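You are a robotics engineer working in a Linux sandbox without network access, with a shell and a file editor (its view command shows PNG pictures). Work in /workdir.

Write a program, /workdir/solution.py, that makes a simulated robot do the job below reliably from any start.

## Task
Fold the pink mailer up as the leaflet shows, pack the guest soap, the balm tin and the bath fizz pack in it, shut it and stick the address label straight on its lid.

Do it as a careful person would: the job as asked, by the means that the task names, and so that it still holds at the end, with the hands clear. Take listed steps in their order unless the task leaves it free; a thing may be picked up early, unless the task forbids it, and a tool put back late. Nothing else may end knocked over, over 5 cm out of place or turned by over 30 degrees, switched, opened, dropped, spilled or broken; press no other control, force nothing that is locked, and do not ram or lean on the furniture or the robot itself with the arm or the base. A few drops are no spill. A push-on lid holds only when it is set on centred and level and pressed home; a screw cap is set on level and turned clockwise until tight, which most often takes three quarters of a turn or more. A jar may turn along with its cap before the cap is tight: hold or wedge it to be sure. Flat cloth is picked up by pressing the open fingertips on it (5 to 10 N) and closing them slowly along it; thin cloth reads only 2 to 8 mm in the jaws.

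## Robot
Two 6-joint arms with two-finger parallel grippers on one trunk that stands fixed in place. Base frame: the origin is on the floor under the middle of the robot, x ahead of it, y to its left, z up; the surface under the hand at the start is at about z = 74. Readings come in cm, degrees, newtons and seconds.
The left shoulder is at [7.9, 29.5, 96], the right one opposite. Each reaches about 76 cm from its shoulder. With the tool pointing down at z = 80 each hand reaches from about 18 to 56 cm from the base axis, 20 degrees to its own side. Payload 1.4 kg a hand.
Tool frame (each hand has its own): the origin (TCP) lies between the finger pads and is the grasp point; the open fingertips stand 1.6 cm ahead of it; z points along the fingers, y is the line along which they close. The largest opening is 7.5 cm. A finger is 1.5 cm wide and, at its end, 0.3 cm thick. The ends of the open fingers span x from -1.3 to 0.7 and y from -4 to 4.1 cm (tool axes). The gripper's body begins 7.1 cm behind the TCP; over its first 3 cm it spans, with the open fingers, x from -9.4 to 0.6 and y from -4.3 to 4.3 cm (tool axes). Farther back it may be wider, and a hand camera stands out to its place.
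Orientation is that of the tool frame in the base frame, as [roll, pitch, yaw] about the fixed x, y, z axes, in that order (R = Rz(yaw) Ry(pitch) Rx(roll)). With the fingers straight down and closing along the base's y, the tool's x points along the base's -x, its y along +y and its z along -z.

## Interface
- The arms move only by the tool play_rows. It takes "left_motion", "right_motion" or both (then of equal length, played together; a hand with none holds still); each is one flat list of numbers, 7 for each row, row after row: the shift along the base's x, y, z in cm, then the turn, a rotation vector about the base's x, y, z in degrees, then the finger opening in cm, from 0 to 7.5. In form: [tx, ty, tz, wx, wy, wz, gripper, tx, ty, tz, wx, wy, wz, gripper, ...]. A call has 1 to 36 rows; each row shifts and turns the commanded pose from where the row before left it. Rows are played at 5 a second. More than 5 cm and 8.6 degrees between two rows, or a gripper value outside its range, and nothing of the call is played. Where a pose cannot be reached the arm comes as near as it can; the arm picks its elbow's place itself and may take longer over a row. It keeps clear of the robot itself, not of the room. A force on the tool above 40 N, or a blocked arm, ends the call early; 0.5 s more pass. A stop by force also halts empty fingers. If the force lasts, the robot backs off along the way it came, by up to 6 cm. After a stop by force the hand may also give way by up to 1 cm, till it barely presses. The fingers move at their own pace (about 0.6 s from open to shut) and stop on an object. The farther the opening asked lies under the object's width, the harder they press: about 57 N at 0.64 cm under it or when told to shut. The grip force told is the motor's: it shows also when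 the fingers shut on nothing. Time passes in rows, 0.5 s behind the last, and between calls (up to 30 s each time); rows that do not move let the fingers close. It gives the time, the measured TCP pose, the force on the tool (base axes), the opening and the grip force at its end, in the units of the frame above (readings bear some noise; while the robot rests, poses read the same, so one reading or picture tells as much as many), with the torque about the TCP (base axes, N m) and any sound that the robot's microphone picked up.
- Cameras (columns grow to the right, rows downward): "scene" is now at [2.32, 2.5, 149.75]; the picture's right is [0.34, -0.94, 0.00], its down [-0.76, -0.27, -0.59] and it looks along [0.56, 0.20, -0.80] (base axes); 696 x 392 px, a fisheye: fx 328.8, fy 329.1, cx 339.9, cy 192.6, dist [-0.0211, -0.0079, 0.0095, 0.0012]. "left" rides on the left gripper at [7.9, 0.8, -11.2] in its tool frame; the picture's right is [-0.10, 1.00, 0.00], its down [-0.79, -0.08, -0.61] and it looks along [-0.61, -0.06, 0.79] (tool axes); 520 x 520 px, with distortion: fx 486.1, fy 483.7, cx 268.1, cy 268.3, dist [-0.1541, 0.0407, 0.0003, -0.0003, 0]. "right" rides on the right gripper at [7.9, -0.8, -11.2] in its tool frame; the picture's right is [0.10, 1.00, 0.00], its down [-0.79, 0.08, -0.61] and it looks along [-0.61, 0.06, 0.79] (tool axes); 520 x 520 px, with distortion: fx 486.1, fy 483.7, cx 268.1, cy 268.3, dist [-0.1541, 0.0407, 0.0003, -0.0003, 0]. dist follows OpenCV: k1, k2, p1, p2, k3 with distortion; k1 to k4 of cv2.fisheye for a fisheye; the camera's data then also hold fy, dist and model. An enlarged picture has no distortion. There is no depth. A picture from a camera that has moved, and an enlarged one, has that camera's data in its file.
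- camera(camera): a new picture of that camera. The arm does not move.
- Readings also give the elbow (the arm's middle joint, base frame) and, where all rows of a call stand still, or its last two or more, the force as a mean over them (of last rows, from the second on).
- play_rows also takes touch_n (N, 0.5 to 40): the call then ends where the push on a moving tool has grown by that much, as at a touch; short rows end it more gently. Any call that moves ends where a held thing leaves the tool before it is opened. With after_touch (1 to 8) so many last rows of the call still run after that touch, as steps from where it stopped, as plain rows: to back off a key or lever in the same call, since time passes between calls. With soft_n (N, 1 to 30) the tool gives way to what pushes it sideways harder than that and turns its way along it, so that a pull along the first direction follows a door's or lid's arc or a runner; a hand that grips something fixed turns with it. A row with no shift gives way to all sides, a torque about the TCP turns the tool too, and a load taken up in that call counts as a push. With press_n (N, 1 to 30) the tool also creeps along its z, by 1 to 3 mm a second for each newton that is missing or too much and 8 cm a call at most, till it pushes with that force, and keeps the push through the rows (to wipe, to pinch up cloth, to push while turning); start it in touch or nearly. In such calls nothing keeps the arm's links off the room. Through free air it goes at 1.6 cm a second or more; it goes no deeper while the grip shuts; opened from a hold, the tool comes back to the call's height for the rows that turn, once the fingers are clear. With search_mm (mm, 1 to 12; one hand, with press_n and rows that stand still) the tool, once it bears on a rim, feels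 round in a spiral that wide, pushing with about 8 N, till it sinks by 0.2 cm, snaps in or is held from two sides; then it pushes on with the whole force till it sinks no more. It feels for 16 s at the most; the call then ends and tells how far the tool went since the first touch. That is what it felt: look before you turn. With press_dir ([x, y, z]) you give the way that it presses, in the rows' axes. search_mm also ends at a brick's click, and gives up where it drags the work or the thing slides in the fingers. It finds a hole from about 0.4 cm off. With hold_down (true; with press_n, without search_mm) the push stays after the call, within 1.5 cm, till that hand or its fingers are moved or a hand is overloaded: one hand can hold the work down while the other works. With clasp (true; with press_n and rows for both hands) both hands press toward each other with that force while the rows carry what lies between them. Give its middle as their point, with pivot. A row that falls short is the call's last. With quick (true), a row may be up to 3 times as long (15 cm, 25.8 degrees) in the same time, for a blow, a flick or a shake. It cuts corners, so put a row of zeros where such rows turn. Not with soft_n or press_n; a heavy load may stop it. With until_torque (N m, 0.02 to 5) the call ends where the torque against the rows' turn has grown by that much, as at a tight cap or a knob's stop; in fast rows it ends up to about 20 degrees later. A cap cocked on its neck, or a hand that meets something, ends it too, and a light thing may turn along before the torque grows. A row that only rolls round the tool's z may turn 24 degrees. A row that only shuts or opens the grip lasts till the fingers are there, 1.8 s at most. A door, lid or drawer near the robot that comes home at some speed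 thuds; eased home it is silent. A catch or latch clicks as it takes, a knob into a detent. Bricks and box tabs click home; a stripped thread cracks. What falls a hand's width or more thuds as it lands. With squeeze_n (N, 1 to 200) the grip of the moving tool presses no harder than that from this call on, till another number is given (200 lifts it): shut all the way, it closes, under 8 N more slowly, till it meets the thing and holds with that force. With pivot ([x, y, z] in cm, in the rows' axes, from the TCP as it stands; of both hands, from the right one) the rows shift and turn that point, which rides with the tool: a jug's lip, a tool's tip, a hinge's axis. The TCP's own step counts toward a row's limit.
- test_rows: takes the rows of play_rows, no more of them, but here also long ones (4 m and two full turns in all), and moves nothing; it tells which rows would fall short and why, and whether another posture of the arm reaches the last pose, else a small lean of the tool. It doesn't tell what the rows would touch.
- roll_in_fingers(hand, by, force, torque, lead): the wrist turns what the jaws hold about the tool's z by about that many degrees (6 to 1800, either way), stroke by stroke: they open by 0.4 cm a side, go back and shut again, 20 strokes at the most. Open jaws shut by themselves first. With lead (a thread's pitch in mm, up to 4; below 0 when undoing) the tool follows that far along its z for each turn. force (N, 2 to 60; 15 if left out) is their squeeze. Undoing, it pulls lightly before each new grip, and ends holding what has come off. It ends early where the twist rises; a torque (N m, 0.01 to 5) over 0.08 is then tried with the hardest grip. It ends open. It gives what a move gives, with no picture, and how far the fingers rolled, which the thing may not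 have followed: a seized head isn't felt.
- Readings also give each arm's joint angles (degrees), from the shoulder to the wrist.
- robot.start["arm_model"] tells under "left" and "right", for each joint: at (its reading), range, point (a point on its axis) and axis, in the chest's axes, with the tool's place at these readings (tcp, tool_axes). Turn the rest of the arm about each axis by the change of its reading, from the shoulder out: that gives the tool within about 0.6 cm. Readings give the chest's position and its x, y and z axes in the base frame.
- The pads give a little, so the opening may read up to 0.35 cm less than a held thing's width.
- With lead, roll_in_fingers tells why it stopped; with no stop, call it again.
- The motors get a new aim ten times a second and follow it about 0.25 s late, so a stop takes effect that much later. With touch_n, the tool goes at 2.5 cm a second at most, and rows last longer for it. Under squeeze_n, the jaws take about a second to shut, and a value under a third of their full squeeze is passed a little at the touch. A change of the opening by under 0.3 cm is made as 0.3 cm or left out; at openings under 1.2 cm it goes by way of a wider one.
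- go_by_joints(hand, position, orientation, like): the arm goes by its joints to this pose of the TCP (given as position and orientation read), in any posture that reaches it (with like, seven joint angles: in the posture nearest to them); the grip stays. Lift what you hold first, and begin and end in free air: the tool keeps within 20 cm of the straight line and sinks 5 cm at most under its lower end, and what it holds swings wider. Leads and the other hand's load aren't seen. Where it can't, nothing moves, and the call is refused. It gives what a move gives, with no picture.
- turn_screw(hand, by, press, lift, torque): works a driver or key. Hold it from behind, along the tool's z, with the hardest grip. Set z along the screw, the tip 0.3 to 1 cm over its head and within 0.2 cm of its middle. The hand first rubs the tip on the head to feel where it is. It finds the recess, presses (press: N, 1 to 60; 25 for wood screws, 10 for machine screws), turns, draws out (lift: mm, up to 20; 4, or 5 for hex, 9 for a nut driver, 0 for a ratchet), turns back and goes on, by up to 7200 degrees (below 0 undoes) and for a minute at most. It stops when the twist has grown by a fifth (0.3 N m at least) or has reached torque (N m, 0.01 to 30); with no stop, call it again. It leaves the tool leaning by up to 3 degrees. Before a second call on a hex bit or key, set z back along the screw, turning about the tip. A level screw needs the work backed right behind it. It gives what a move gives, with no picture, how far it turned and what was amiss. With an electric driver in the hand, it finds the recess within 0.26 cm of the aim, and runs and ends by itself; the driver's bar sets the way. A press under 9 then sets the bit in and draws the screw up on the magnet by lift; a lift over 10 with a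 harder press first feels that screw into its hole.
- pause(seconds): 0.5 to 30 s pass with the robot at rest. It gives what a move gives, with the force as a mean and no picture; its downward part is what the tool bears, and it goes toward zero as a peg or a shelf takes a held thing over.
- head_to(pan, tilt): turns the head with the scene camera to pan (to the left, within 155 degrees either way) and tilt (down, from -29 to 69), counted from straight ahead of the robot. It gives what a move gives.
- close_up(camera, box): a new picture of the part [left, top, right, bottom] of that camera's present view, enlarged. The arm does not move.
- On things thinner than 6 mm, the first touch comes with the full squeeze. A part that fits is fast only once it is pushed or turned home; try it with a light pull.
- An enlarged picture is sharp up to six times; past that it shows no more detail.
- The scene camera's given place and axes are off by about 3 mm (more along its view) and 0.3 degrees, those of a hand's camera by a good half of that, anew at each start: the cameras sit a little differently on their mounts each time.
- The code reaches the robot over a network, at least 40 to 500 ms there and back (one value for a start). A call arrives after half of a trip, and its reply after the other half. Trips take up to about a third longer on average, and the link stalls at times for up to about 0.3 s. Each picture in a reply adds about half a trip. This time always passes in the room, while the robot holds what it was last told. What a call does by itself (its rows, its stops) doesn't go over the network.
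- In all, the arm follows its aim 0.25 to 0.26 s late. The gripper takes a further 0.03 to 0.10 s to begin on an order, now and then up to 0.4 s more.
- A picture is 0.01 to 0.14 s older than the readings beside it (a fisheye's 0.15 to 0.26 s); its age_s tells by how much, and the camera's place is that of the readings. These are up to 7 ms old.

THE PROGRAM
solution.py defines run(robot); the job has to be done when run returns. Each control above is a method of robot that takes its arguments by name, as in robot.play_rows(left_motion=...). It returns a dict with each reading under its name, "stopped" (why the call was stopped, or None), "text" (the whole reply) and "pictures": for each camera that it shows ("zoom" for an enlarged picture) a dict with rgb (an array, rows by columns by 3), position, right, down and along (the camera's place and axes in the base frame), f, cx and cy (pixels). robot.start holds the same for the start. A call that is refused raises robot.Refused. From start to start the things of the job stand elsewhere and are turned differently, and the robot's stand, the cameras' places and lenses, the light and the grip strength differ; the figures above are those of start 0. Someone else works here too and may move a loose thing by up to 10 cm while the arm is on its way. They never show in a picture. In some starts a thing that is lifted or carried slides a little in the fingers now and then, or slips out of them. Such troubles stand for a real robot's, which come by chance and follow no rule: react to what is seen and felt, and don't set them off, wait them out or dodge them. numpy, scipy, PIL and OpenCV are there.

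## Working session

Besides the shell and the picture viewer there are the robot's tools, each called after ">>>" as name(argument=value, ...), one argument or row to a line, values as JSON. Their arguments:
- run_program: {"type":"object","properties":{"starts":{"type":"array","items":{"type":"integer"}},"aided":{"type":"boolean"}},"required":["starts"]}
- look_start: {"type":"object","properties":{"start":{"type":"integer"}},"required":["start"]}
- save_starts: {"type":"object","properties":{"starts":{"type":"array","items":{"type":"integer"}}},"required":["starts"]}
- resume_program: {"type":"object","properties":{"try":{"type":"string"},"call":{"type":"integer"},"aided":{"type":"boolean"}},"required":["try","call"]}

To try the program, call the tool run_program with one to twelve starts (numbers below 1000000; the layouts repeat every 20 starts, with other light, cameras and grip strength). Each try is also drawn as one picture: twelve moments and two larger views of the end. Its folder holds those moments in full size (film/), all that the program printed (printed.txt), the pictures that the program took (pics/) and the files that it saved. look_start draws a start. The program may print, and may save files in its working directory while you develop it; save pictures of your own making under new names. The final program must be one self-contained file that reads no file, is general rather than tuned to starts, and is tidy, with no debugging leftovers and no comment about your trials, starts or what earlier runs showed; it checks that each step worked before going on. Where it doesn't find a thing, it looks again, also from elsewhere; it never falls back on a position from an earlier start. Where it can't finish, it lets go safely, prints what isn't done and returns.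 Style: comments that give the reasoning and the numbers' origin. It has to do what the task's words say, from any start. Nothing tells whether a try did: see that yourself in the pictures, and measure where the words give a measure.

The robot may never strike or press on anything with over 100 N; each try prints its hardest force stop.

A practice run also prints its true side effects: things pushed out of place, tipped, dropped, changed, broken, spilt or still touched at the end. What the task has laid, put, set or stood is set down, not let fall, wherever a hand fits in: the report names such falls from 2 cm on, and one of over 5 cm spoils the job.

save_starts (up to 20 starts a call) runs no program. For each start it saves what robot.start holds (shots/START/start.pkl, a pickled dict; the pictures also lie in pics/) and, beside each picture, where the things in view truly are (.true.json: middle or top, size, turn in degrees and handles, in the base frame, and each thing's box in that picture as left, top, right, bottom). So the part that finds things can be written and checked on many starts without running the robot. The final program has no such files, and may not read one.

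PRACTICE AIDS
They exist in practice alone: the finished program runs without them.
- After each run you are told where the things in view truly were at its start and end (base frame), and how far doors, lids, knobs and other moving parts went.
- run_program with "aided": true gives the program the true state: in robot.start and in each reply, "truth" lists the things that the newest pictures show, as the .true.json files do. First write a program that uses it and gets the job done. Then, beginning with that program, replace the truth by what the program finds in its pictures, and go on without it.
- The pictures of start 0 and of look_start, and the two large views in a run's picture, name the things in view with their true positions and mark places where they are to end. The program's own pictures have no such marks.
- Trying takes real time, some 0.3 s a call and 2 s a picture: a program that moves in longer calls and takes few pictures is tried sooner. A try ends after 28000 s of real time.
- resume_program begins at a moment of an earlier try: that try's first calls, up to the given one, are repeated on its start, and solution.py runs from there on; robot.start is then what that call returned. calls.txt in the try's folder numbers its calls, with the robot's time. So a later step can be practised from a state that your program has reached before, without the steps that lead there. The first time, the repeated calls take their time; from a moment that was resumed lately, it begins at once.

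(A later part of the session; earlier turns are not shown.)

```bash
cd /workdir && wc -l dev/* && cat dev/f_plan.py
```

```text
   122 dev/a_kin.py
    89 dev/b_model.py
    53 dev/b_shape.py
   266 dev/c_see.py
   357 dev/d_move.py
    80 dev/d_watch.py
   473 dev/e_job.py
    26 dev/exp.py
   273 dev/f_plan.py
    17 dev/kin0.py
    20 dev/lib.py
   199 dev/old_exp.txt
  1177 dev/probe.pkl
    48 dev/t1.py
     9 dev/t10.py
    26 dev/t2.py
    16 dev/t3.py
    30 dev/t4.py
    11 dev/t5.py
     6 dev/t6.py
    15 dev/t7.py
    19 dev/t8.py
    17 dev/t9.py
    35 dev/x1.py
   111 dev/z_dev.py
  3495 total


def near_hand(place):
    return "left" if place[1, 3] > -1 else "right"


class Job(Steps):
    def best(self, options, trial):
        """The option, of (cost, option) pairs, with which a trial has reach and room at the least cost."""
        least, chosen = np.inf, None
        for cost, option in sorted(options, key=lambda pair: pair[0]):
            if cost >= least:
                break
            rehearsal = Rehearsal(self, least - cost)
            try:
                trial(rehearsal, option)
                least, chosen = cost + rehearsal.trouble, option
                shown = rehearsal.lacks  #dev
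                if cost in (0, .5) and least > cost + .5: print('   nominal', self.stage, round(cost, 1), {k: round(float(v), 1) for k, v in shown.items() if v > 0})  #dev
            except NoRoom:
                pass
        if chosen is None:
            raise Failed("there is no way to reach it")
        if least > .9: print('   best', self.stage, round(least, 1), (*chosen[0][:2, 3].tolist(), round(yaw_of(chosen[0])), chosen[1]) if np.shape(chosen[0]) == (4, 4) else chosen, {k: round(float(v), 1) for k, v in shown.items() if v > 0})  #dev
        return chosen

    def site(self, x, y, work, hands=(None,)):
        """The place nearest to (x, y), and the hand, that suit work(job, place, hand). The present place is preferred."""
        def trial(job, option):
            job.park(*HANDS)
            work(job, *option)

        def cost(place):
            far = np.linalg.norm((place[0, 3] - x, (place[1, 3] - y) / 1.5, yaw_of(place) / 2)) / 4
            return far * far / 2 if place is self.box else far + 0.5

        places = [level(x + dx, y + dy, self.table, turn) for dx in range(-8, 7, 2) for dy in range(-12, 13, 2) for turn in (0, -10, 10)]
        return self.best([(cost(place), (place, hand)) for place in places + [self.box] for hand in hands], trial)

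    def until(self, done, what, step, *arguments, loose=(), tries=4):
        """Repeat a step till it is seen to be done. After a mishap, the loose panels are measured anew."""
        for _ in range(tries):
            if done():
                return
            try:
                step(*arguments)
            except Failed as why:
                print(f"{what}: {why}")
                self.back_off()
                self.look(*loose)
        if not done():
            raise Failed("could not " + what)

    def back_off(self):
        """Put back what is carried and take both hands away, the one that holds the mailer down last."""
        left = self.arm["left"]
        if len(left.carried) and left.width > 1:
            self.go("left", STEADY, raised(left.now, max(0, self.table + 9 - left.now[2, 3])), CARRY, raised(self.taken, 5), SLOW, self.taken)
        left.carried = ()
        for hand in sorted(HANDS, key=lambda hand: hand == self.holder):
            if apply(self.arm[hand].now, TIP)[2] < self.table + 20:
                if hand == self.holder and not self.rolled and self.angles["back"] > 70:
                    self.lower_back(hand)
                self.leave(hand, OPEN if self.arm[hand].width > 0.1 else 0)
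            self.park(hand)
        self.holder = None

    def folded(self, panel, least):
        return lambda: self.angles[panel] > least

    def lay_out(self):
        def work(job, place, hand):
            job.box = place
            for hand in HANDS:
                job.fold_back_ear(hand)
            job.stroke(near_hand(place), place)

        def slide():
            spots = {(0, 14.5): 0, (3, 9): 0.5, (-3, 9): 0.5, (15, 6): 1}
            options = [(spots[a] + spots[b] + abs(heading - 115) / 60, ((a, (b[0], -b[1])), heading)) for a in spots for b in spots for heading in (70, 95, 115, 140)]
            self.drag(place, *self.best(options, lambda job, option: job.drag(place, *option)))

        place, _ = self.site(32, 0, work)
        self.until(lambda: apart(self.box, place) < 1.8, "lay the mailer out", slide, tries=7)

    def back_ear(self, hand):
        self.lay_out()
        self.fold_back_ear(hand)

    def back_ears(self):
        for hand in HANDS:
            self.until(self.folded(hand + " back ear", 78), f"fold the {hand} back ear", self.back_ear, hand, loose=[hand + " back ear"])

    def carry_for(self, work, hands):
        """Carry the mailer by a back ear to where work(job, hand) has room, which also raises the back wall. Gives that hand."""
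        def there(job, place, hand):
            job.box, job.angles["back"] = place, 36
            work(job, hand)
            job.stroke(near_hand(place), pose(p=4 * X) @ place, stay=True)

        for _ in range(4):
            place, hand = self.site(38, 0, there, hands)
            if apart(self.box, place) < 1.5 and self.angles["back"] > 29:
                self.park(hand)
                return hand
            self.stroke(near_hand(place), place)
        raise Failed("the back wall does not rise")

    def front_wall(self):
        def work(job, hand):
            job.fold_front(hand)
            for hand in HANDS:
                job.fold_front_ear(hand)

        self.fold_front(self.carry_for(work, ("right", "left")))

    def front_ear(self, hand):
        self.fold_front_ear(self.carry_for(Job.fold_front_ear, (hand,)))

    def front(self):
        self.until(self.folded("front", 78), "raise the front wall", self.front_wall, loose=["back", "front"])
        for hand in ("right", "left"):
            self.until(self.folded(hand + " front ear", 75), f"fold the {hand} front ear", self.front_ear, hand, loose=["front", hand + " front ear"])

    def walls(self):
        for count in (1, 2):
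            loose = ["back"] * (count == 1) + [f"{hand} {panel}" for hand in HANDS if hand not in self.rolled for panel in ("outer", "top", "inner")]
            self.until(lambda: len(self.rolled) >= count, "roll the side walls", self.side, loose=loose)

    def side(self):
        def work(job, place, holder):
            hand = OTHER[holder]
            if job.rolled:
                job.hold_wall(holder)
            else:
                job.stroke(holder, place, stay=True)
            job.shift(holder, place)
            job.stand_front(hand)
            job.roll_side(hand)
            if holder not in job.rolled:
                job.hold_wall(hand)
                job.leave(holder)
                job.roll_side(holder)

        work(self, *self.site(41, 0, work, self.rolled or HANDS))

    def set_for_packing(self):
        def work(job, place, hand):
            job.box = place
            for name, size in GIFTS.items():
                job.go("left", size[1], job.gift_grip(name, place @ pose(p=(*BERTHS[name][:2], CARD))))

        self.park(OTHER[self.holder])
        self.shift(self.holder, self.site(42, -4, work)[0])
        self.leave(self.holder)
        self.park(*HANDS)
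        self.look()

    def pack(self, name):
        self.find(name)
        if self.packed(name):
            return
        turns = range(0, 360, 30 if name == "balm tin" else 180)
        gift = self.places[name]
        options = [(abs(roll) / 8 + abs(lean) / 8 + abs(ik("left", self.gift_grip(name, gift, turn))[0][5]) / 200, (turn, roll, lean))
                   for turn in turns for roll in range(-18, 19, 3) for lean in (0, -8, 8, -16)]
        self.take_gift(name, self.best(options, lambda job, attitude: job.take_gift(name, attitude)))
        self.lay_gift(name)
        self.park("left")
        self.look()
        self.find(name)

    def packed(self, name):
        return within(self.box, self.places[name], 4.5, 6)

    def pack_all(self):
        for name in GIFTS:
            self.until(lambda: self.packed(name), f"pack the {name}", self.pack, name, tries=5)
            self.things.pop(name, None)

    def wing(self, hand):
        holder, grip = OTHER[hand], (-1.5, 4.4, 44)

        def work(job, place, _):
            job.box = place
            job.hold_wall(holder, *grip)
            job.fold_wing(hand)
            if hand == "right":
                job.park(*HANDS)
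                job.shut()
            else:
                job.park("right")
                job.hold_wall("left", *grip)

        self.hold_wall(holder, *grip)
        self.shift(holder, self.site(44, -3, work)[0])
        self.until(self.folded(hand + " wing", 79), f"fold the {hand} wing", self.fold_wing, hand)
        self.leave(holder)
        self.park(*HANDS)
        self.look()

    def shut(self):
        self.fold_tuck()
        self.close()

    def label(self):
        self.find(LABEL)
        options = [(abs(turn - 20 * side) / 60 + abs(first - 33) / 12 + abs(second - 33) / 12, (side, turn, first, second))
                   for side in (1, -1) for turn in side * np.arange(-90, 31, 10) for first in (25, 33, 41, 49, 57) for second in (33, 41, 49)]
        side, turn, first, second = self.best(options, lambda job, o: (job.take_label(o[:3]), job.stick_label(o[:2] + o[3:])))
        self.take_label((side, turn, first))
        self.stick_label((side, turn, second))


class NoRoom(Exception):
    pass


class Rehearsal(Job):
    """Goes through steps in thought, and sums how many cm of room they lack. It gives up beyond a bound."""

    def __init__(self, job, bound):
        self.__dict__.update(job.__dict__, arm={hand: copy.copy(arm) for hand, arm in job.arm.items()}, angles=dict(job.angles), things=dict(job.things))
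        self.bound, self.lacks, self.trouble = bound, {}, 0

    def lack(self, what, amount):
        if amount > 0: what += ':' + next(f.name for f in __import__('traceback').extract_stack()[::-1][2:] if f.name not in ('go', 'approach', 'follow', 'land', 'let_go')) if DEBUG else ''  #dev
        self.lacks[what] = max(self.lacks.get(what, 0), amount)
        self.trouble = sum(self.lacks.values())
        if self.trouble >= self.bound:
            raise NoRoom

    def rooted(self, body):
        """What rests on the table is continued far down, so that an overlap of flat things is measured sideways."""
        return np.r_[body, body[body[:, 2] < self.table + 1] - 30 * Z]

    def move(self, paths, **options):
        self.clicks += "squeeze_n" not in options
        card = list(panel_bodies(self.box, self.angles).values())
        things, mailer, trunk = Fences(map(self.rooted, self.things.values())), Fences(card), Fences([TRUNK])
        for name, gap in zip(self.things, things.gaps(map(self.rooted, card)).min(0)):
            self.lack(name.split()[0], 1 - gap)
        for hand, path in paths.items():
            arm, other = self.arm[hand], Fences(self.arm[OTHER[hand]].aimed_parts[4:])
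            for item in path:
                for goal in item if isinstance(item, tuple) else [item]:
                    if isinstance(goal, Push):
                        arm.push = goal.force
                    elif np.isscalar(goal):
                        arm.grip = arm.width = goal
                    elif not isinstance(goal, Pace):
                        arm.q, margin = ik(hand, goal)
                        self.lack("reach", np.inf if margin < 1 else (5 - margin) / 2)
                parts, aimed = arm_parts(hand, arm.q, arm.grip), arm.aimed_parts
                self.lack("trunk", 2 * (1.8 - trunk.gaps(aimed).min()))
                self.lack("hands", 1.5 - other.gaps(aimed[4:]).min())
                self.lack("mailer", -mailer.gaps(parts[7:]).min())
                self.lack("table", self.table + 0.7 - min(part[:, 2].min() for part in parts[6:]))
                for name, gap in zip(self.things, things.gaps(parts[2:]).min(0)):
                    self.lack(name.split()[0], 1 - gap)
            arm.q_read = arm.motors(arm.q)

    def look(self, *loose):
        return 0

    def find(self, name):
        return self.places[name]

    def confirm(self, camera, name, expected):
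        return expected

    def grasp(self, hand, what, thinnest, thickest, **how):
        self.arm[hand].grip = self.arm[hand].width = thinnest
```

```bash
cd /workdir && cat dev/e_job.py
```

```text
PAD = np.array([-0.5, 0, 0.3])
CREASE = 1.35
BERTHS = {"guest soap": (2.9, -2.2, 0.9, 42), "bath fizz pack": (0.3, 3.6, 0.7, 34), "balm tin": (-2.0, -2.2, 0, 28)}
LABEL_SPOT = pose(p=(0, -1.8, 5.4))


def cosd(deg):
    return np.cos(np.radians(deg))


def sind(deg):
    return np.sin(np.radians(deg))


def jaws(camera, lean=0, roll=0):
    """Tool axes: from fingers straight down with the camera toward that heading, the hand leans to the camera's side
    (the pads keep their planes) and rolls to the left of it (one fingertip rises over the other)."""
    return rot(Z, camera) @ rot(X, -roll) @ rot(Y, lean) @ np.diag([1., -1, -1])


def fingertip(R, toward, width):
    """The lowest corner of the fingertip that lies toward a direction, on its pad."""
    return np.array([-np.clip(4 * R[2, 0], -0.6, 0.6), np.sign(R[:, 1] @ toward) * width / 2, 1.6])


def raised(T, by):
    return pose(p=by * Z) @ T


class Steps(Watch):
    def at(self, p, R, point=TIP):
        return self.box @ tool(p, R, point)

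    def land(self, hand, T, width, push):
        """Set the fingertips down at T. The last 6 mm are made by the push alone, so that it comes out right wherever they touch."""
        rise = jacobian(hand, ik(hand, T)[0], TIP + push.force[3:])[2]
        hover = Push(0.006 / (rise @ np.radians(rise / STIFFNESS)) * Z, TIP + push.force[3:])
        self.approach(hand, (raised(T, 7), width))
        self.go(hand, BRISK, (raised(T, 0.7), hover), SLOW, T, width, Push(), push)

    def hold(self, hand, u, v, R, force, against=0):
        point, self.holder = fingertip(R, X, 0), hand
        self.land(hand, self.at((u, v, CARD), R, point), 0, Push(self.box[:3, :3] @ (-against, 0, -force), point))

    def grasp(self, hand, what, thinnest, thickest, **how):
        self.go(hand, 0, rest=3, **how)
        if not thinnest <= self.arm[hand].width <= thickest:
            raise Failed(f"the {what} is not in the fingers")

    def let_go(self, hand, *path):
        """Take the push off where the hand really is, so that it does not flick the card, and leave."""
        now = self.arm[hand].now
        self.go(hand, (raised(now, 0.3), Push()), BRISK, raised(now, 2), *path)

    def follow(self, hand, path, stride=1.5, limit=5.0):
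        """Push along a path of (pose, opening, push). The wrist yields by about 1 cm for each newton, so the hand goes
        by strides from where it has really got to, and adds force while it lags. Gives the index that it has reached."""
        arm = self.arm[hand]
        spots = np.array([apply(T, push.point) for T, _, push in path])
        run = np.r_[0, np.cumsum(np.linalg.norm(np.diff(spots, axis=0), axis=1))]
        reached, aimed, extra, last = 0, 0, 0.0, len(path) - 1
        for _ in range(5 + int(1.6 * run[-1] / stride)):
            T, width, push = path[aimed]
            along = unit(push.force[:3])
            self.go(hand, (T, width, Push(push.force[:3] + extra * along, push.point)), speed=8, rest=0)
            tip = apply(arm.now, push.point)
            reached = np.linalg.norm(spots - tip, axis=1).argmin()
            lag = (spots[aimed] - tip) @ along
            if aimed == last and (lag < 0.4 or extra > 2):
                return last
            extra = np.clip(extra + lag, -0.8 * np.linalg.norm(push.force[:3]), limit)
            aimed = max(aimed, min(last, np.searchsorted(run, run[reached] + stride)))
        return reached

    def drag(self, goal, spots, heading):
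        """Both hands press on the flat blank and slide it toward goal. It clings to the table as much as to the fingertips,
        so it follows only 60% of their way; after 8 cm they would leave their panels."""
        starts = apply(self.box, [(*spot, CARD) for spot in spots])
        whole = np.linalg.norm(apply(goal @ inv(self.box), starts) - starts, axis=1).max()
        goal, paths = blend(self.box, goal, 1 / np.ceil(whole / 8)), {}
        for hand, start, end in zip(HANDS, starts, apply(goal @ inv(self.box), starts)):
            R, way = jaws(SIDE[hand] * heading, np.interp(start[0], (25, 55), (15, 40))), (end - start) / 0.6
            point = fingertip(R, X, 0)
            self.land(hand, tool(start - 0.2 * way, R, point), 2, Push(-7 * Z, point))
            paths[hand] = [Pace(max(2, np.linalg.norm(way) / 2)), Push(3.3 * unit(way) - 7 * Z, point), tool(start + 0.8 * way, R, point)]
        self.move(paths, rest=2)
        self.box = goal
        self.move({hand: [(raised(arm.now, 0.3), Push()), BRISK, raised(arm.now, 7)] for hand, arm in self.arm.items()}, rest=0)
        self.park(*HANDS)
        self.look()

    def flick(self, hand, spot, out, R, turns):
        """Crease a flat flap: a fingertip on the table is drawn against the cut edge and takes it up by friction.
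        turns gives the angles to reach; its last panel bears the spot."""
        point, panel = fingertip(R, out, 4.2), list(turns)[-1]

        def step(share):
            F = panel_poses({name: share * angle for name, angle in turns.items()})[panel]
            return self.at(apply(F, (*spot, -CARD / 2) - 0.2 * out), R, point), Push((self.box @ F)[:3, :3] @ (share * Z - 5 * out), point)

        T, push = step(0)
        wide = fingertip(R, out, 6.6)
        self.land(hand, self.at((*spot, 0) + out, R, wide), 6.6, Push(-4.5 * Z, wide))
        self.go(hand, (T, 4.2, Push(push.force[:3] - 4.5 * Z, point)), 4.2, rest=0)
        self.go(hand, Pace(4), push, *map(step, np.linspace(0.12, 1, 8)), rest=2)
        self.go(hand, STEADY, (raised(step(0.85)[0], 1.5), Push()), rest=0)

    def sweep(self, hand, hinge, out, span, attitude, start, end):
        """Fold a raised flap right over: the outer finger's pad raises it by its edge, then the fingertip presses it down.
        For each angle of the flap, attitude gives the tool's axes, the opening and how far the fingertip reaches past the edge."""
        def spoke(angle):
            return out * cosd(angle) + Z * sind(angle)

        def step(angle):
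            R, width, overlap = attitude(angle)
            point, length, slope = fingertip(R, out, width), 5.35, 90 - np.degrees(np.arcsin(abs(R[2, 1])))
            square = max(angle, min(80, slope + 10))
            tip = length * spoke(angle) - overlap * spoke(max(angle, slope)) + CARD * angle / 180 * Z
            lever = np.interp(angle, (slope - 10, slope + 10), (length, 3.75)) * cosd(square - angle)
            return self.at(hinge + tip, R, point), width, Push(self.box[:3, :3] @ spoke(square + 90) * CREASE * span / lever, point)

        self.follow(hand, [step(angle) for angle in np.arange(start, end + 1, 2.0)])

    def fold_back_ear(self, hand):
        s, other, ear = SIDE[hand], OTHER[hand], hand + " back ear"
        R = jaws(180, 4, -8 * s)
        point = fingertip(R, s * Y, 2.6)
        self.hold(other, 2.8, -7 * s, jaws(-90 * s, 36), 20)
        if self.angles[ear] < 20:
            self.flick(hand, (8, s * 13.8), s * Y, R, {ear: 70})
        self.go(hand, TRAVEL, (self.at((8, s * 14.7, 7.3), R, point), 2.6), STEADY, self.at((8, s * 14.7, 0.8), R, point), rest=0)
        self.sweep(hand, (8.0, s * 8.48, 0), s * Y, 4.85, lambda angle: (R, 2.6, np.interp(angle, (20, 45, 90), (1.3, 2.2, 1.6))), 22, 170)
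        self.let_go(hand, raised(self.arm[hand].goal, 8))
        self.angles[ear] = 92
        self.let_go(other, self.at((1.5, -9 * s, 9), jaws(-100 * s, 25)))
        self.park(*HANDS)
        self.look(ear)

    def stroke(self, hand, place, stay=False):
        """The hand takes its upright back ear and turns the back wall up with it, as far as the hand can lean."""
        start, wall, ear, arm = self.box, self.angles["back"], hand + " back ear", self.arm[hand]

        def ear_pose(box, angle):
            return box @ panel_poses({"back": angle, ear: 90})[ear]

        def grasp(lean):
            return self.at(apply(ear_pose(np.eye(4), wall), (min(8.7, 7.4 + wall / 25), 12.4 * SIDE[hand], 0)), jaws(180, lean), PAD)

        def carried(angle, height, share=1):
            short = pose(p=21 * min(0, cosd(36) - cosd(angle)) * X) @ place
            return raised(ear_pose(blend(start, short, min(1, share)), angle) @ grip, height)

        lean = max(-12, wall - 48) if stay else -12
        while ik(hand, grasp(lean))[1] < 5 and lean < 15:
            lean += 2
        self.approach(hand, (raised(grasp(lean + 12), 4.5), 3.5))
        self.go(hand, STEADY, raised(grasp(lean + 8), 2), grasp(lean), rest=2)
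        self.grasp(hand, ear, 0.1, 0.6)
        grip = inv(ear_pose(start, wall)) @ arm.now
        top = min(wall + 50 - lean, 86)
        self.go(hand, STEADY, *(carried(angle, 1.0, (angle - wall) / 40) for angle in np.linspace(wall + 5, top, 6)))
        if stay:
            self.box, self.angles["back"], self.holder = place, 87, hand
            self.go(hand, STEADY, raised(ear_pose(place, 90) @ grip, 0.5), (ear_pose(place, 93) @ grip, Push(-12 * Z, PAD)), (ear_pose(place, 87) @ grip, Push(-8 * Z, PAD)))
        else:
            self.angles["back"] = rest = 0.54 * top - 9
            self.go(hand, STEADY, *(carried(angle, 0.5) for angle in np.linspace(top, rest, 4)))
            self.box = arm.goal @ inv(ear_pose(pose(p=0.5 * Z), rest) @ grip)
            self.go(hand, 3.5, raised(arm.goal, 3))
        self.look("back")

    def lower_back(self, hand):
        """Ease the back wall to its rest before its ear is let go: if it springs back, the lid's swing tips the mailer over."""
        held = inv(self.box) @ self.arm[hand].now
        self.go(hand, (self.box @ held, Push()), STEADY, *(self.box @ about((5.65, 0, 0), Y, turn) @ held for turn in range(9, 46, 9)))
        self.angles["back"] = 42

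    def fold_front(self, hand):
        s, other = SIDE[hand], OTHER[hand]
        leaning, hinge = jaws(-120 * s, 40, 15 * s), np.array([-5.65, 3.7 * s, 0])

        def attitude(angle):
            lean, roll, width, overlap = (np.interp(angle, (20, 50, 95, 135), marks) for marks in
                                          ((14, 14, 24, 34), (29, 29, 22, 22), (5, 5, 3.5, 2), (1.3, 2.2, 2.2, 1.6)))
            return jaws(87 * s, lean, roll * s), width, overlap

        def on_lid(change):
            lid = panel_poses({"back": self.angles["back"] + change})["lid"]
            return self.at(apply(lid, (14.5, -2 * s, CARD / 2)), leaning, fingertip(leaning, X, 0))

        def under(u, z):
            R, width, _ = attitude(0)
            return self.at((u, hinge[1], z), R, fingertip(R, -X, width)), width

        way = self.at((-11, 15 * s, 9), jaws(90 * s, 25, 8 * s)), under(-11.5, 6), STEADY, under(-11.5, 3)
        if self.angles["front"] < 18:
            self.approach(other, (raised(on_lid(20), 5), 0))
            self.go(other, BRISK, on_lid(10), SLOW, on_lid(-13))
            self.go(hand, TRAVEL, *way, under(-9.4, 0.8))
            self.go(other, SLOW, on_lid(5), rest=0)
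            self.hold(other, 2.2, -0.3 * s, leaning, 24, 2.5)
        else:
            self.hold(other, 2.2, -0.3 * s, leaning, 24, 2.5)
            self.go(hand, TRAVEL, *way, under(-11.5, 1.2))
        self.sweep(hand, hinge, -X, 17.2, attitude, max(22, self.angles["front"] - 15), 140)
        arm = self.arm[hand]
        for rest in (2, 2, 4, 18):
            self.go(hand, (arm.now, Push(self.box[:3, :3] @ (6, 0, -14), TIP + arm.push[3:])), rest=rest)
        self.let_go(hand, raised(self.arm[hand].goal, 7))
        self.angles.update({"front": 85, "left front ear": -14, "right front ear": -14})
        self.park(hand)
        self.let_go(other, raised(self.arm[other].now, 9))
        self.park(other)
        self.look("front", "left front ear", "right front ear", "back")

    def fold_front_ear(self, hand):
        s, other = SIDE[hand], OTHER[hand]
        hinge, first, last = np.array([-5.65, s * 8.48, 1.8]), pose(jaws(110 * s, 32, -8 * s)), pose(jaws(100 * s, 45, -6 * s))

        def step(angle):
            spoke, across = np.array([sind(angle), s * cosd(angle), 0]), np.array([cosd(angle), -s * sind(angle), 0])
            R, radius = blend(first, last, np.clip(angle / 160, 0, 1))[:3, :3], np.interp(angle, (40, 110), (4.1, 3.4))
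            force = np.interp(angle, (-25, 10), (0.1, 1)) * CREASE * 4.85 / radius
            return self.at(hinge + radius * spoke - 0.7 * across, R), 0, Push(self.box[:3, :3] @ across * force)

        self.hold(other, -3.6, -4.3 * s, jaws(-100 * s, 30, -2 * s), 22)
        ahead = self.at((-11.3, 12.4 * s, 1.8), first[:3, :3])
        self.go(hand, TRAVEL, (raised(ahead, 6), 0), STEADY, ahead, rest=0)
        self.follow(hand, [step(angle) for angle in np.arange(-25, 177, 3.0)], stride=2.5, limit=2)
        self.angles.update({hand + " front ear": 92, "front": 76})
        self.go(hand, (step(165)[0], Push()), *(step(angle)[0] for angle in (140, 110, 70)), BRISK, raised(step(70)[0], 7))
        self.let_go(other, raised(self.arm[other].now, 9))
        self.park(*HANDS)
        self.look("front", hand + " front ear")

    def stand_front(self, hand):
        s = SIDE[hand]
        R = jaws(110 * s, 32)
        self.go(hand, TRAVEL, (self.at((-9.8, 7 * s, 9), R), 0), BRISK, self.at((-9.8, 7 * s, 4.2), R), STEADY,
                (self.at((-6.2, 7 * s, 4.2), R), Push(3 * self.box[:3, 0])), 0, (self.at((-8, 7 * s, 4.5), R), Push()), BRISK, self.at((-8, 11 * s, 10), R))
        self.angles["front"] = 85

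    def hold_wall(self, hand, u=0, z=2.8, lean=38):
        T = self.at((float(u), SIDE[hand] * 8.48, float(z)), jaws(180, float(lean)), PAD)
        self.approach(hand, (raised(T, 6), 3.4))
        self.go(hand, BRISK, T)
        self.grasp(hand, "side wall", 0.5, 1.3)
        self.holder = hand
        self.go(hand, Push(-12 * Z, PAD))
        self.look()

    def leave(self, hand, width=4, rise=6):
        arm = self.arm[hand]
        self.go(hand, (arm.now, Push()), width, width, BRISK, raised(arm.now, rise), squeeze_n=200)

    def roll_side(self, hand):
        s, other = SIDE[hand], OTHER[hand]
        arm, holder, clicks = self.arm[hand], self.arm[other], self.clicks
        held, before = holder.goal, holder.now

        def step(out, z, roll, width, inward=0, up=0):
            R = jaws(180, 35, -s * roll)
            point = fingertip(R, -s * Y, width)
            return self.at((-0.3, s * out, z), R, point), width, Push(self.box[:3, :3] @ (0, -s * inward, up), point)

        panels = hand + " outer", hand + " top", hand + " inner"
        flat = self.angles[panels[0]] < 25
        self.angles.update(zip(panels, (49, 51, 61)))
        if flat:
            self.go(hand, TRAVEL, step(21.5, 8, 15, 0), BRISK, step(22, 2.5, 25, 0))
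            self.go(other, self.box @ about((0, -9 * s, 0), X, 8 * s) @ inv(self.box) @ held)
            self.go(hand, step(20.5, 1.7, 28, 0), step(18.3, 1.7, 28, 0))
            self.move({other: [held], hand: [step(18, 1.7, 28, 0, 1.5, 0.5)]})
            self.box = pose(p=(holder.now - before)[:3, 3] * (1, 1, 0)) @ self.box
            marks = [(17.6, 1.9, 28, 0, 1, 1.2), (15.5, 4.2, 28, 0, 1.3, 1.1), (12.5, 6.8, 25, 2, 1.4, 0.4), (9.6, 7.8, 22, 4, 2.5, -0.3), (7.2, 8, 20, 5, 3, -1.5),
                     (5.4, 7.2, 18, 5.2, 2.2, -2.6)]
        else:
            self.go(hand, TRAVEL, step(13, 12, 25, 5), BRISK, step(12, 5.8, 35, 5))
            marks = [(11, 5.8, 35, 5, 1, 0), (7.3, 6.4, 30, 5, 2, 0), (5, 6.2, 22, 5, 2.5, -1)]
        marks = np.array(marks + [(4.7, 5.7, 15, 5, 1.2, -3.2), (4.7, 4, 12, 4.5, 0.3, -3.5), (5.4, 2.6, 7, 3.7, -0.3, -3.5), (6.2, 1.9, 1, 2.9, -0.8, -3)])
        self.follow(hand, [step(*(a + t * (b - a))) for a, b in zip(marks, marks[1:]) for t in np.linspace(0.125, 1, 8)], stride=2.5, limit=2)
        self.go(hand, step(7, 1.9, 0, 2), SLOW, step(8.5, 1.9, 0, 0), rest=6, squeeze_n=12)
        if arm.width > 1.15:
            self.go(hand, 0, rest=5, squeeze_n=17)
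        self.go(hand, SLOW, step(8.5, 1.6, 0, 0, 0, -9), step(8.5, 1, 0, 0, 0, -19), rest=2)
        self.grasp(hand, "side wall", 0.5, 1.3)
        self.leave(hand, 2.5, 7)
        self.angles.update(zip(panels, (90, 80, 100)))
        ridge = self.at((-0.5, 8.3 * s, 5.55), jaws(90 * s, 5))
        if self.clicks < clicks + 2:
            self.go(hand, TRAVEL, (raised(ridge, 2), 0), 0, 0, SLOW, raised(ridge, 0.3))
            for force in (8, 16, 24, 30):
                if self.clicks < clicks + 2:
                    self.go(hand, (arm.now if force > 8 else ridge, Push(-force * Z)), rest=2)
            self.let_go(hand)
        if self.clicks == clicks:
            self.angles.update(zip(panels, (49, 51, 61)))
            raise Failed("the tabs did not click")
        self.rolled += (hand,)
        self.park(hand)
        self.look()

    def shift(self, hand, place):
        """The hand that holds a wall sets the box elsewhere."""
        arm = self.arm[hand]
        if apart(self.box, place) > 1.5:
            T = place @ inv(self.box) @ arm.goal
            self.go(hand, (raised(arm.goal, 0.5), Push()), BRISK, raised(T, 0.5), STEADY, T, Push(-12 * Z, PAD))
            self.box = place
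            self.look()

    def gift_grip(self, name, place, turn=0, roll=0, lean=0):
        _, _, ahead, usual = BERTHS[name]
        R = jaws(180, usual + lean, roll)
        return place @ pose(rot(Z, turn)) @ tool((-ahead, 0, 0.55 + 3 * sind(abs(roll))), R, fingertip(R, X, 0))

    def take_gift(self, name, attitude):
        arm, width = self.arm["left"], GIFTS[name][1]
        T = self.gift_grip(name, self.places[name], *attitude)
        self.go("left", TRAVEL, (raised(T, 7), OPEN), BRISK, raised(T, 3.5), rest=2)
        gift = self.confirm("left", name, self.places[name])
        T = self.gift_grip(name, gift, *attitude)
        self.things.pop(name)
        self.go("left", STEADY, raised(T, 2.7), rest=2)
        drift = T[:3, 1] * ((arm.now - arm.goal)[:3, 3] @ T[:3, 1])
        self.go("left", SLOW, pose(p=-0.7 * drift) @ T, rest=2)
        if arm.now[2, 3] > T[2, 3] + 0.7:
            raise Failed(f"a finger came down on the {name}")
        self.grasp("left", name, width - 0.6, width + 0.4, squeeze_n=12)
        self.taken, self.in_hand = T, inv(arm.now) @ gift
        self.in_hand[1, 3] = (inv(T) @ gift)[1, 3]
        arm.carried = [apply(self.in_hand, BODIES[name])]
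        self.go("left", STEADY, raised(T, 2), BRISK, raised(T, 4), rest=0)

    def lay_gift(self, name):
        arm, width = self.arm["left"], GIFTS[name][1] + 0.5

        def berth():
            return self.box @ pose(p=(*BERTHS[name][:2], CARD))

        for _ in range(3):
            self.go("left", CARRY, raised(self.gift_grip(name, berth()), 7))
            if self.look() < 1:
                break
        if arm.width < 1:
            raise Failed(f"the {name} has slipped out of the fingers")
        foot = apply(inv(arm.now), self.confirm("left", name, arm.now @ self.in_hand)[:3, 3])
        T = tool(berth()[:3, 3], self.gift_grip(name, berth())[:3, :3], foot)
        self.go("left", STEADY, raised(T, 6), raised(T, 1), SLOW, (T, Push(-Z)), rest=2)
        arm.carried, self.places[name] = (), berth()
        self.go("left", (arm.now, Push()), width, width, STEADY, raised(arm.now, 3), BRISK, raised(arm.now, 8), squeeze_n=200)

    def on_flap(self, spot, out, upright, force):
        """Gives the function that sets a finger on a flap of the upright lid, whose hinge is at spot."""
        axis = np.cross(out, -X)

        def step(finger, angle, turn, width, share, radius, bend=0):
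            point = fingertip(upright, finger, width)
            tip = apply(panel_poses(self.angles)["lid"], spot) - bend * X + radius * rot(axis, angle) @ out
            return self.at(tip, rot(axis, turn) @ upright, point), width, Push(share * self.box[:3, :3] @ force, point)

        return step

    def twist(self, hand, step, start, share):
        """A push on a flap would bend the lid instead, so its crease is begun by a twist; then the outer finger pushes it past square."""
        turn = min(78, start + 10)
        self.approach(hand, step(X, start - 12, min(78, start + 24), 4, 0, 7.5))
        self.go(hand, STEADY, step(X, start - 35, turn, 4, 0, 3.4), step(X, start, turn, 0, 0, 2.8), 0, 0,
                *(step(X, angle, angle, 0, share, 2.8) for angle in np.linspace(min(78, start + 15), 78, 4)), step(X, 80, 78, 3, 0.8, 3), 3, rest=0)
        self.follow(hand, [step(X, angle, 78, 3, 1, 3) for angle in range(90, 111, 4)], limit=2.5)
        self.go(hand, 3, rest=10)

    def fold_wing(self, hand):
        s, wing = SIDE[hand], hand + " wing"
        step = self.on_flap((17.2, s * 7.7, 0), s * Y, jaws(s * 90, 58), (0.5, -3.1 * s, 0))

        def poke(angle):
            turn, width, share, bend = (np.interp(angle, (60, 80, 100, 120, 160), marks) for marks in
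                                        ((6, 0, 0, 0, 0), (5, 4.9, 4.5, 3.6, 2), (0.1, 0.3, 0.6, 1, 1), (0, 0.4, 0.4, -0.2, 0)))
            return step(-X, angle, turn, width, share, 2.9, bend)

        if self.angles[wing] < 45:
            self.twist(hand, step, self.angles[wing], 0)
            self.go(hand, step(X, 70, 70, 3, 0, 3), step(X, 50, 60, 3, 0, 7), BRISK, step(-X, 40, 20, 6, 0, 7))
            self.angles[wing] = 60
            self.look(wing)
        else:
            self.go(hand, TRAVEL, step(-X, 40, 20, 6, 0, 7), rest=0)
        self.go(hand, step(-X, 48, 12, 6, 0, 2.9))
        self.follow(hand, [poke(angle) for angle in range(65, 143, 3)], stride=1.5, limit=2)
        self.angles[wing] = 143
        self.go(hand, SLOW, step(-X, 147, 0, 2.83, 0, 4.9), rest=20)
        self.go(hand, step(-X, 125, 0, OPEN, 0, 7.3), OPEN, BRISK, step(-X, 55, 0, OPEN, 0, 7.3))
        self.angles[wing] = 86
        self.look(wing)

    def on_ridge(self, lid, lean, width, force=0, depth=2, behind=0):
        """The left hand astride the lid's end, its far finger on the lid and its near one on the tuck."""
        upright = jaws(90, 48)
        point = fingertip(upright, X, width)
        spot = apply(panel_poses({"back": 90, "lid": lid})["lid"], (21.96 - depth, 1.5, -CARD / 2 - behind))
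        return self.at(spot, rot(-Y, lean) @ upright, point), width, Push(-force * Z, point)

    def fold_tuck(self):
        step, right = self.on_flap((21.96, -3.8, 0), Z, jaws(-90, 48), (1.3, 0, -4)), self.arm["right"]
        self.twist("right", step, self.angles["tuck"], 1.2)
        self.angles["tuck"] = 115
        self.look("lid", "tuck")
        if apply(right.now, TIP + right.push[3:])[2] > self.table + 16.2:
            raise Failed("the tuck has not bent")
        lid = self.angles["lid"]
        self.go("left", TRAVEL, self.on_ridge(lid, 0, 4.6, 0, -4, 1.2), STEADY, self.on_ridge(lid, 0, 4.6, 0, 1, 1.2),
                SLOW, self.on_ridge(lid, 0, 3.8, 1, 2, 0.4), self.on_ridge(2, 0, 2.9, 1.5))
        back = pose(p=self.box[:3, :3] @ (-4, -2, 0.8)) @ right.now
        self.go("right", (right.now, Push()), STEADY, back, BRISK, pose(p=-6 * self.box[:3, 1]) @ raised(back, 3), rest=0)
        self.park("right")
        self.angles["tuck"] = 127
        self.look("lid", "tuck")

    def close(self):
        step = self.on_ridge
        self.go("left", SLOW, step(2, 0, 2.9, 1.5), STEADY, *(step(lid, lid, 2.9, 1.8 + lid / 70) for lid in range(10, 61, 10)),
                SLOW, step(66, 61, 3.1, 2.6), step(71, 58, 3.4, 2.6))
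        self.angles.update(back=90, lid=90, tuck=89)
        self.go("left", SLOW, step(73, 42, 4.2, 2.6), step(75, 22, 4.6, 3), step(90, 15, 4.6, 4), step(90, 15, 4.6, 12), rest=5)
        self.let_go("left", raised(self.arm["left"].now, 12))
        self.park("left")
        self.look("lid", "tuck")

    def label_grip(self, label, side, turn, pitch):
        return label @ tool((-3, 0, 0), rot(Y, pitch) @ rot(Z, turn) @ np.c_[side * Y, side * Z, X])

    def take_label(self, attitude):
        def held(u, z):
            return self.label_grip(label @ pose(p=(u, 0, z)), *attitude)

        label = self.places[LABEL]
        self.go("right", TRAVEL, (held(-5, 2), 3.4), rest=2)
        if apart(label, self.find(LABEL)) > 1.5:
            raise Failed("the label has been moved")
        self.go("right", STEADY, held(-2, 0), SLOW, held(0, 0), rest=2)
        self.go("right", (held(0, 0.3), 1.2), 0, 0, 0, SLOW, held(0, 2), held(0.7, 4), held(0.7, 7), BRISK, held(0, 11))

    def stick_label(self, attitude):
        spot, arm, R = self.box @ LABEL_SPOT, self.arm["right"], jaws(100, 45)
        point, pitch, skew = fingertip(R, X, 0), attitude[-1], np.eye(4)

        def held(rise, z=0):
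            return self.label_grip(spot @ pose(p=(7.5 - 7.5 * cosd(rise), 0, 7.5 * sind(rise) + z)) @ inv(skew), *attitude)

        def press(u):
            self.land("left", spot @ tool((u, 0, 0), R, point), 2, Push(-7 * Z, point))

        for _ in range(3):
            self.go("right", CARRY, held(pitch, 6), STEADY, held(pitch, 3))
            moved, spot = self.look(), self.box @ LABEL_SPOT
            if moved < 1:
                break
        expected = arm.now @ inv(self.label_grip(np.eye(4), *attitude[:2], 0))
        skew = inv(expected) @ self.confirm("scene", LABEL, expected)
        self.go("right", SLOW, held(pitch, 1.5), *map(held, np.linspace(pitch, 5, 4)))
        press(2.5)
        self.go("right", SLOW, (held(5, 0.3), 1.4), 1.4, pose(p=-3.7 * spot[:3, 0]) @ held(5, 0.3), rest=0)
        self.go("right", BRISK, raised(arm.goal, 3), rest=0)
        self.park("right")
        self.let_go("left")
        press(-2.2)
        self.let_go("left", raised(self.arm["left"].now, 8))
        self.park("left")
        self.look()
        self.places[LABEL] = self.confirm("scene", LABEL, self.box @ LABEL_SPOT)
```

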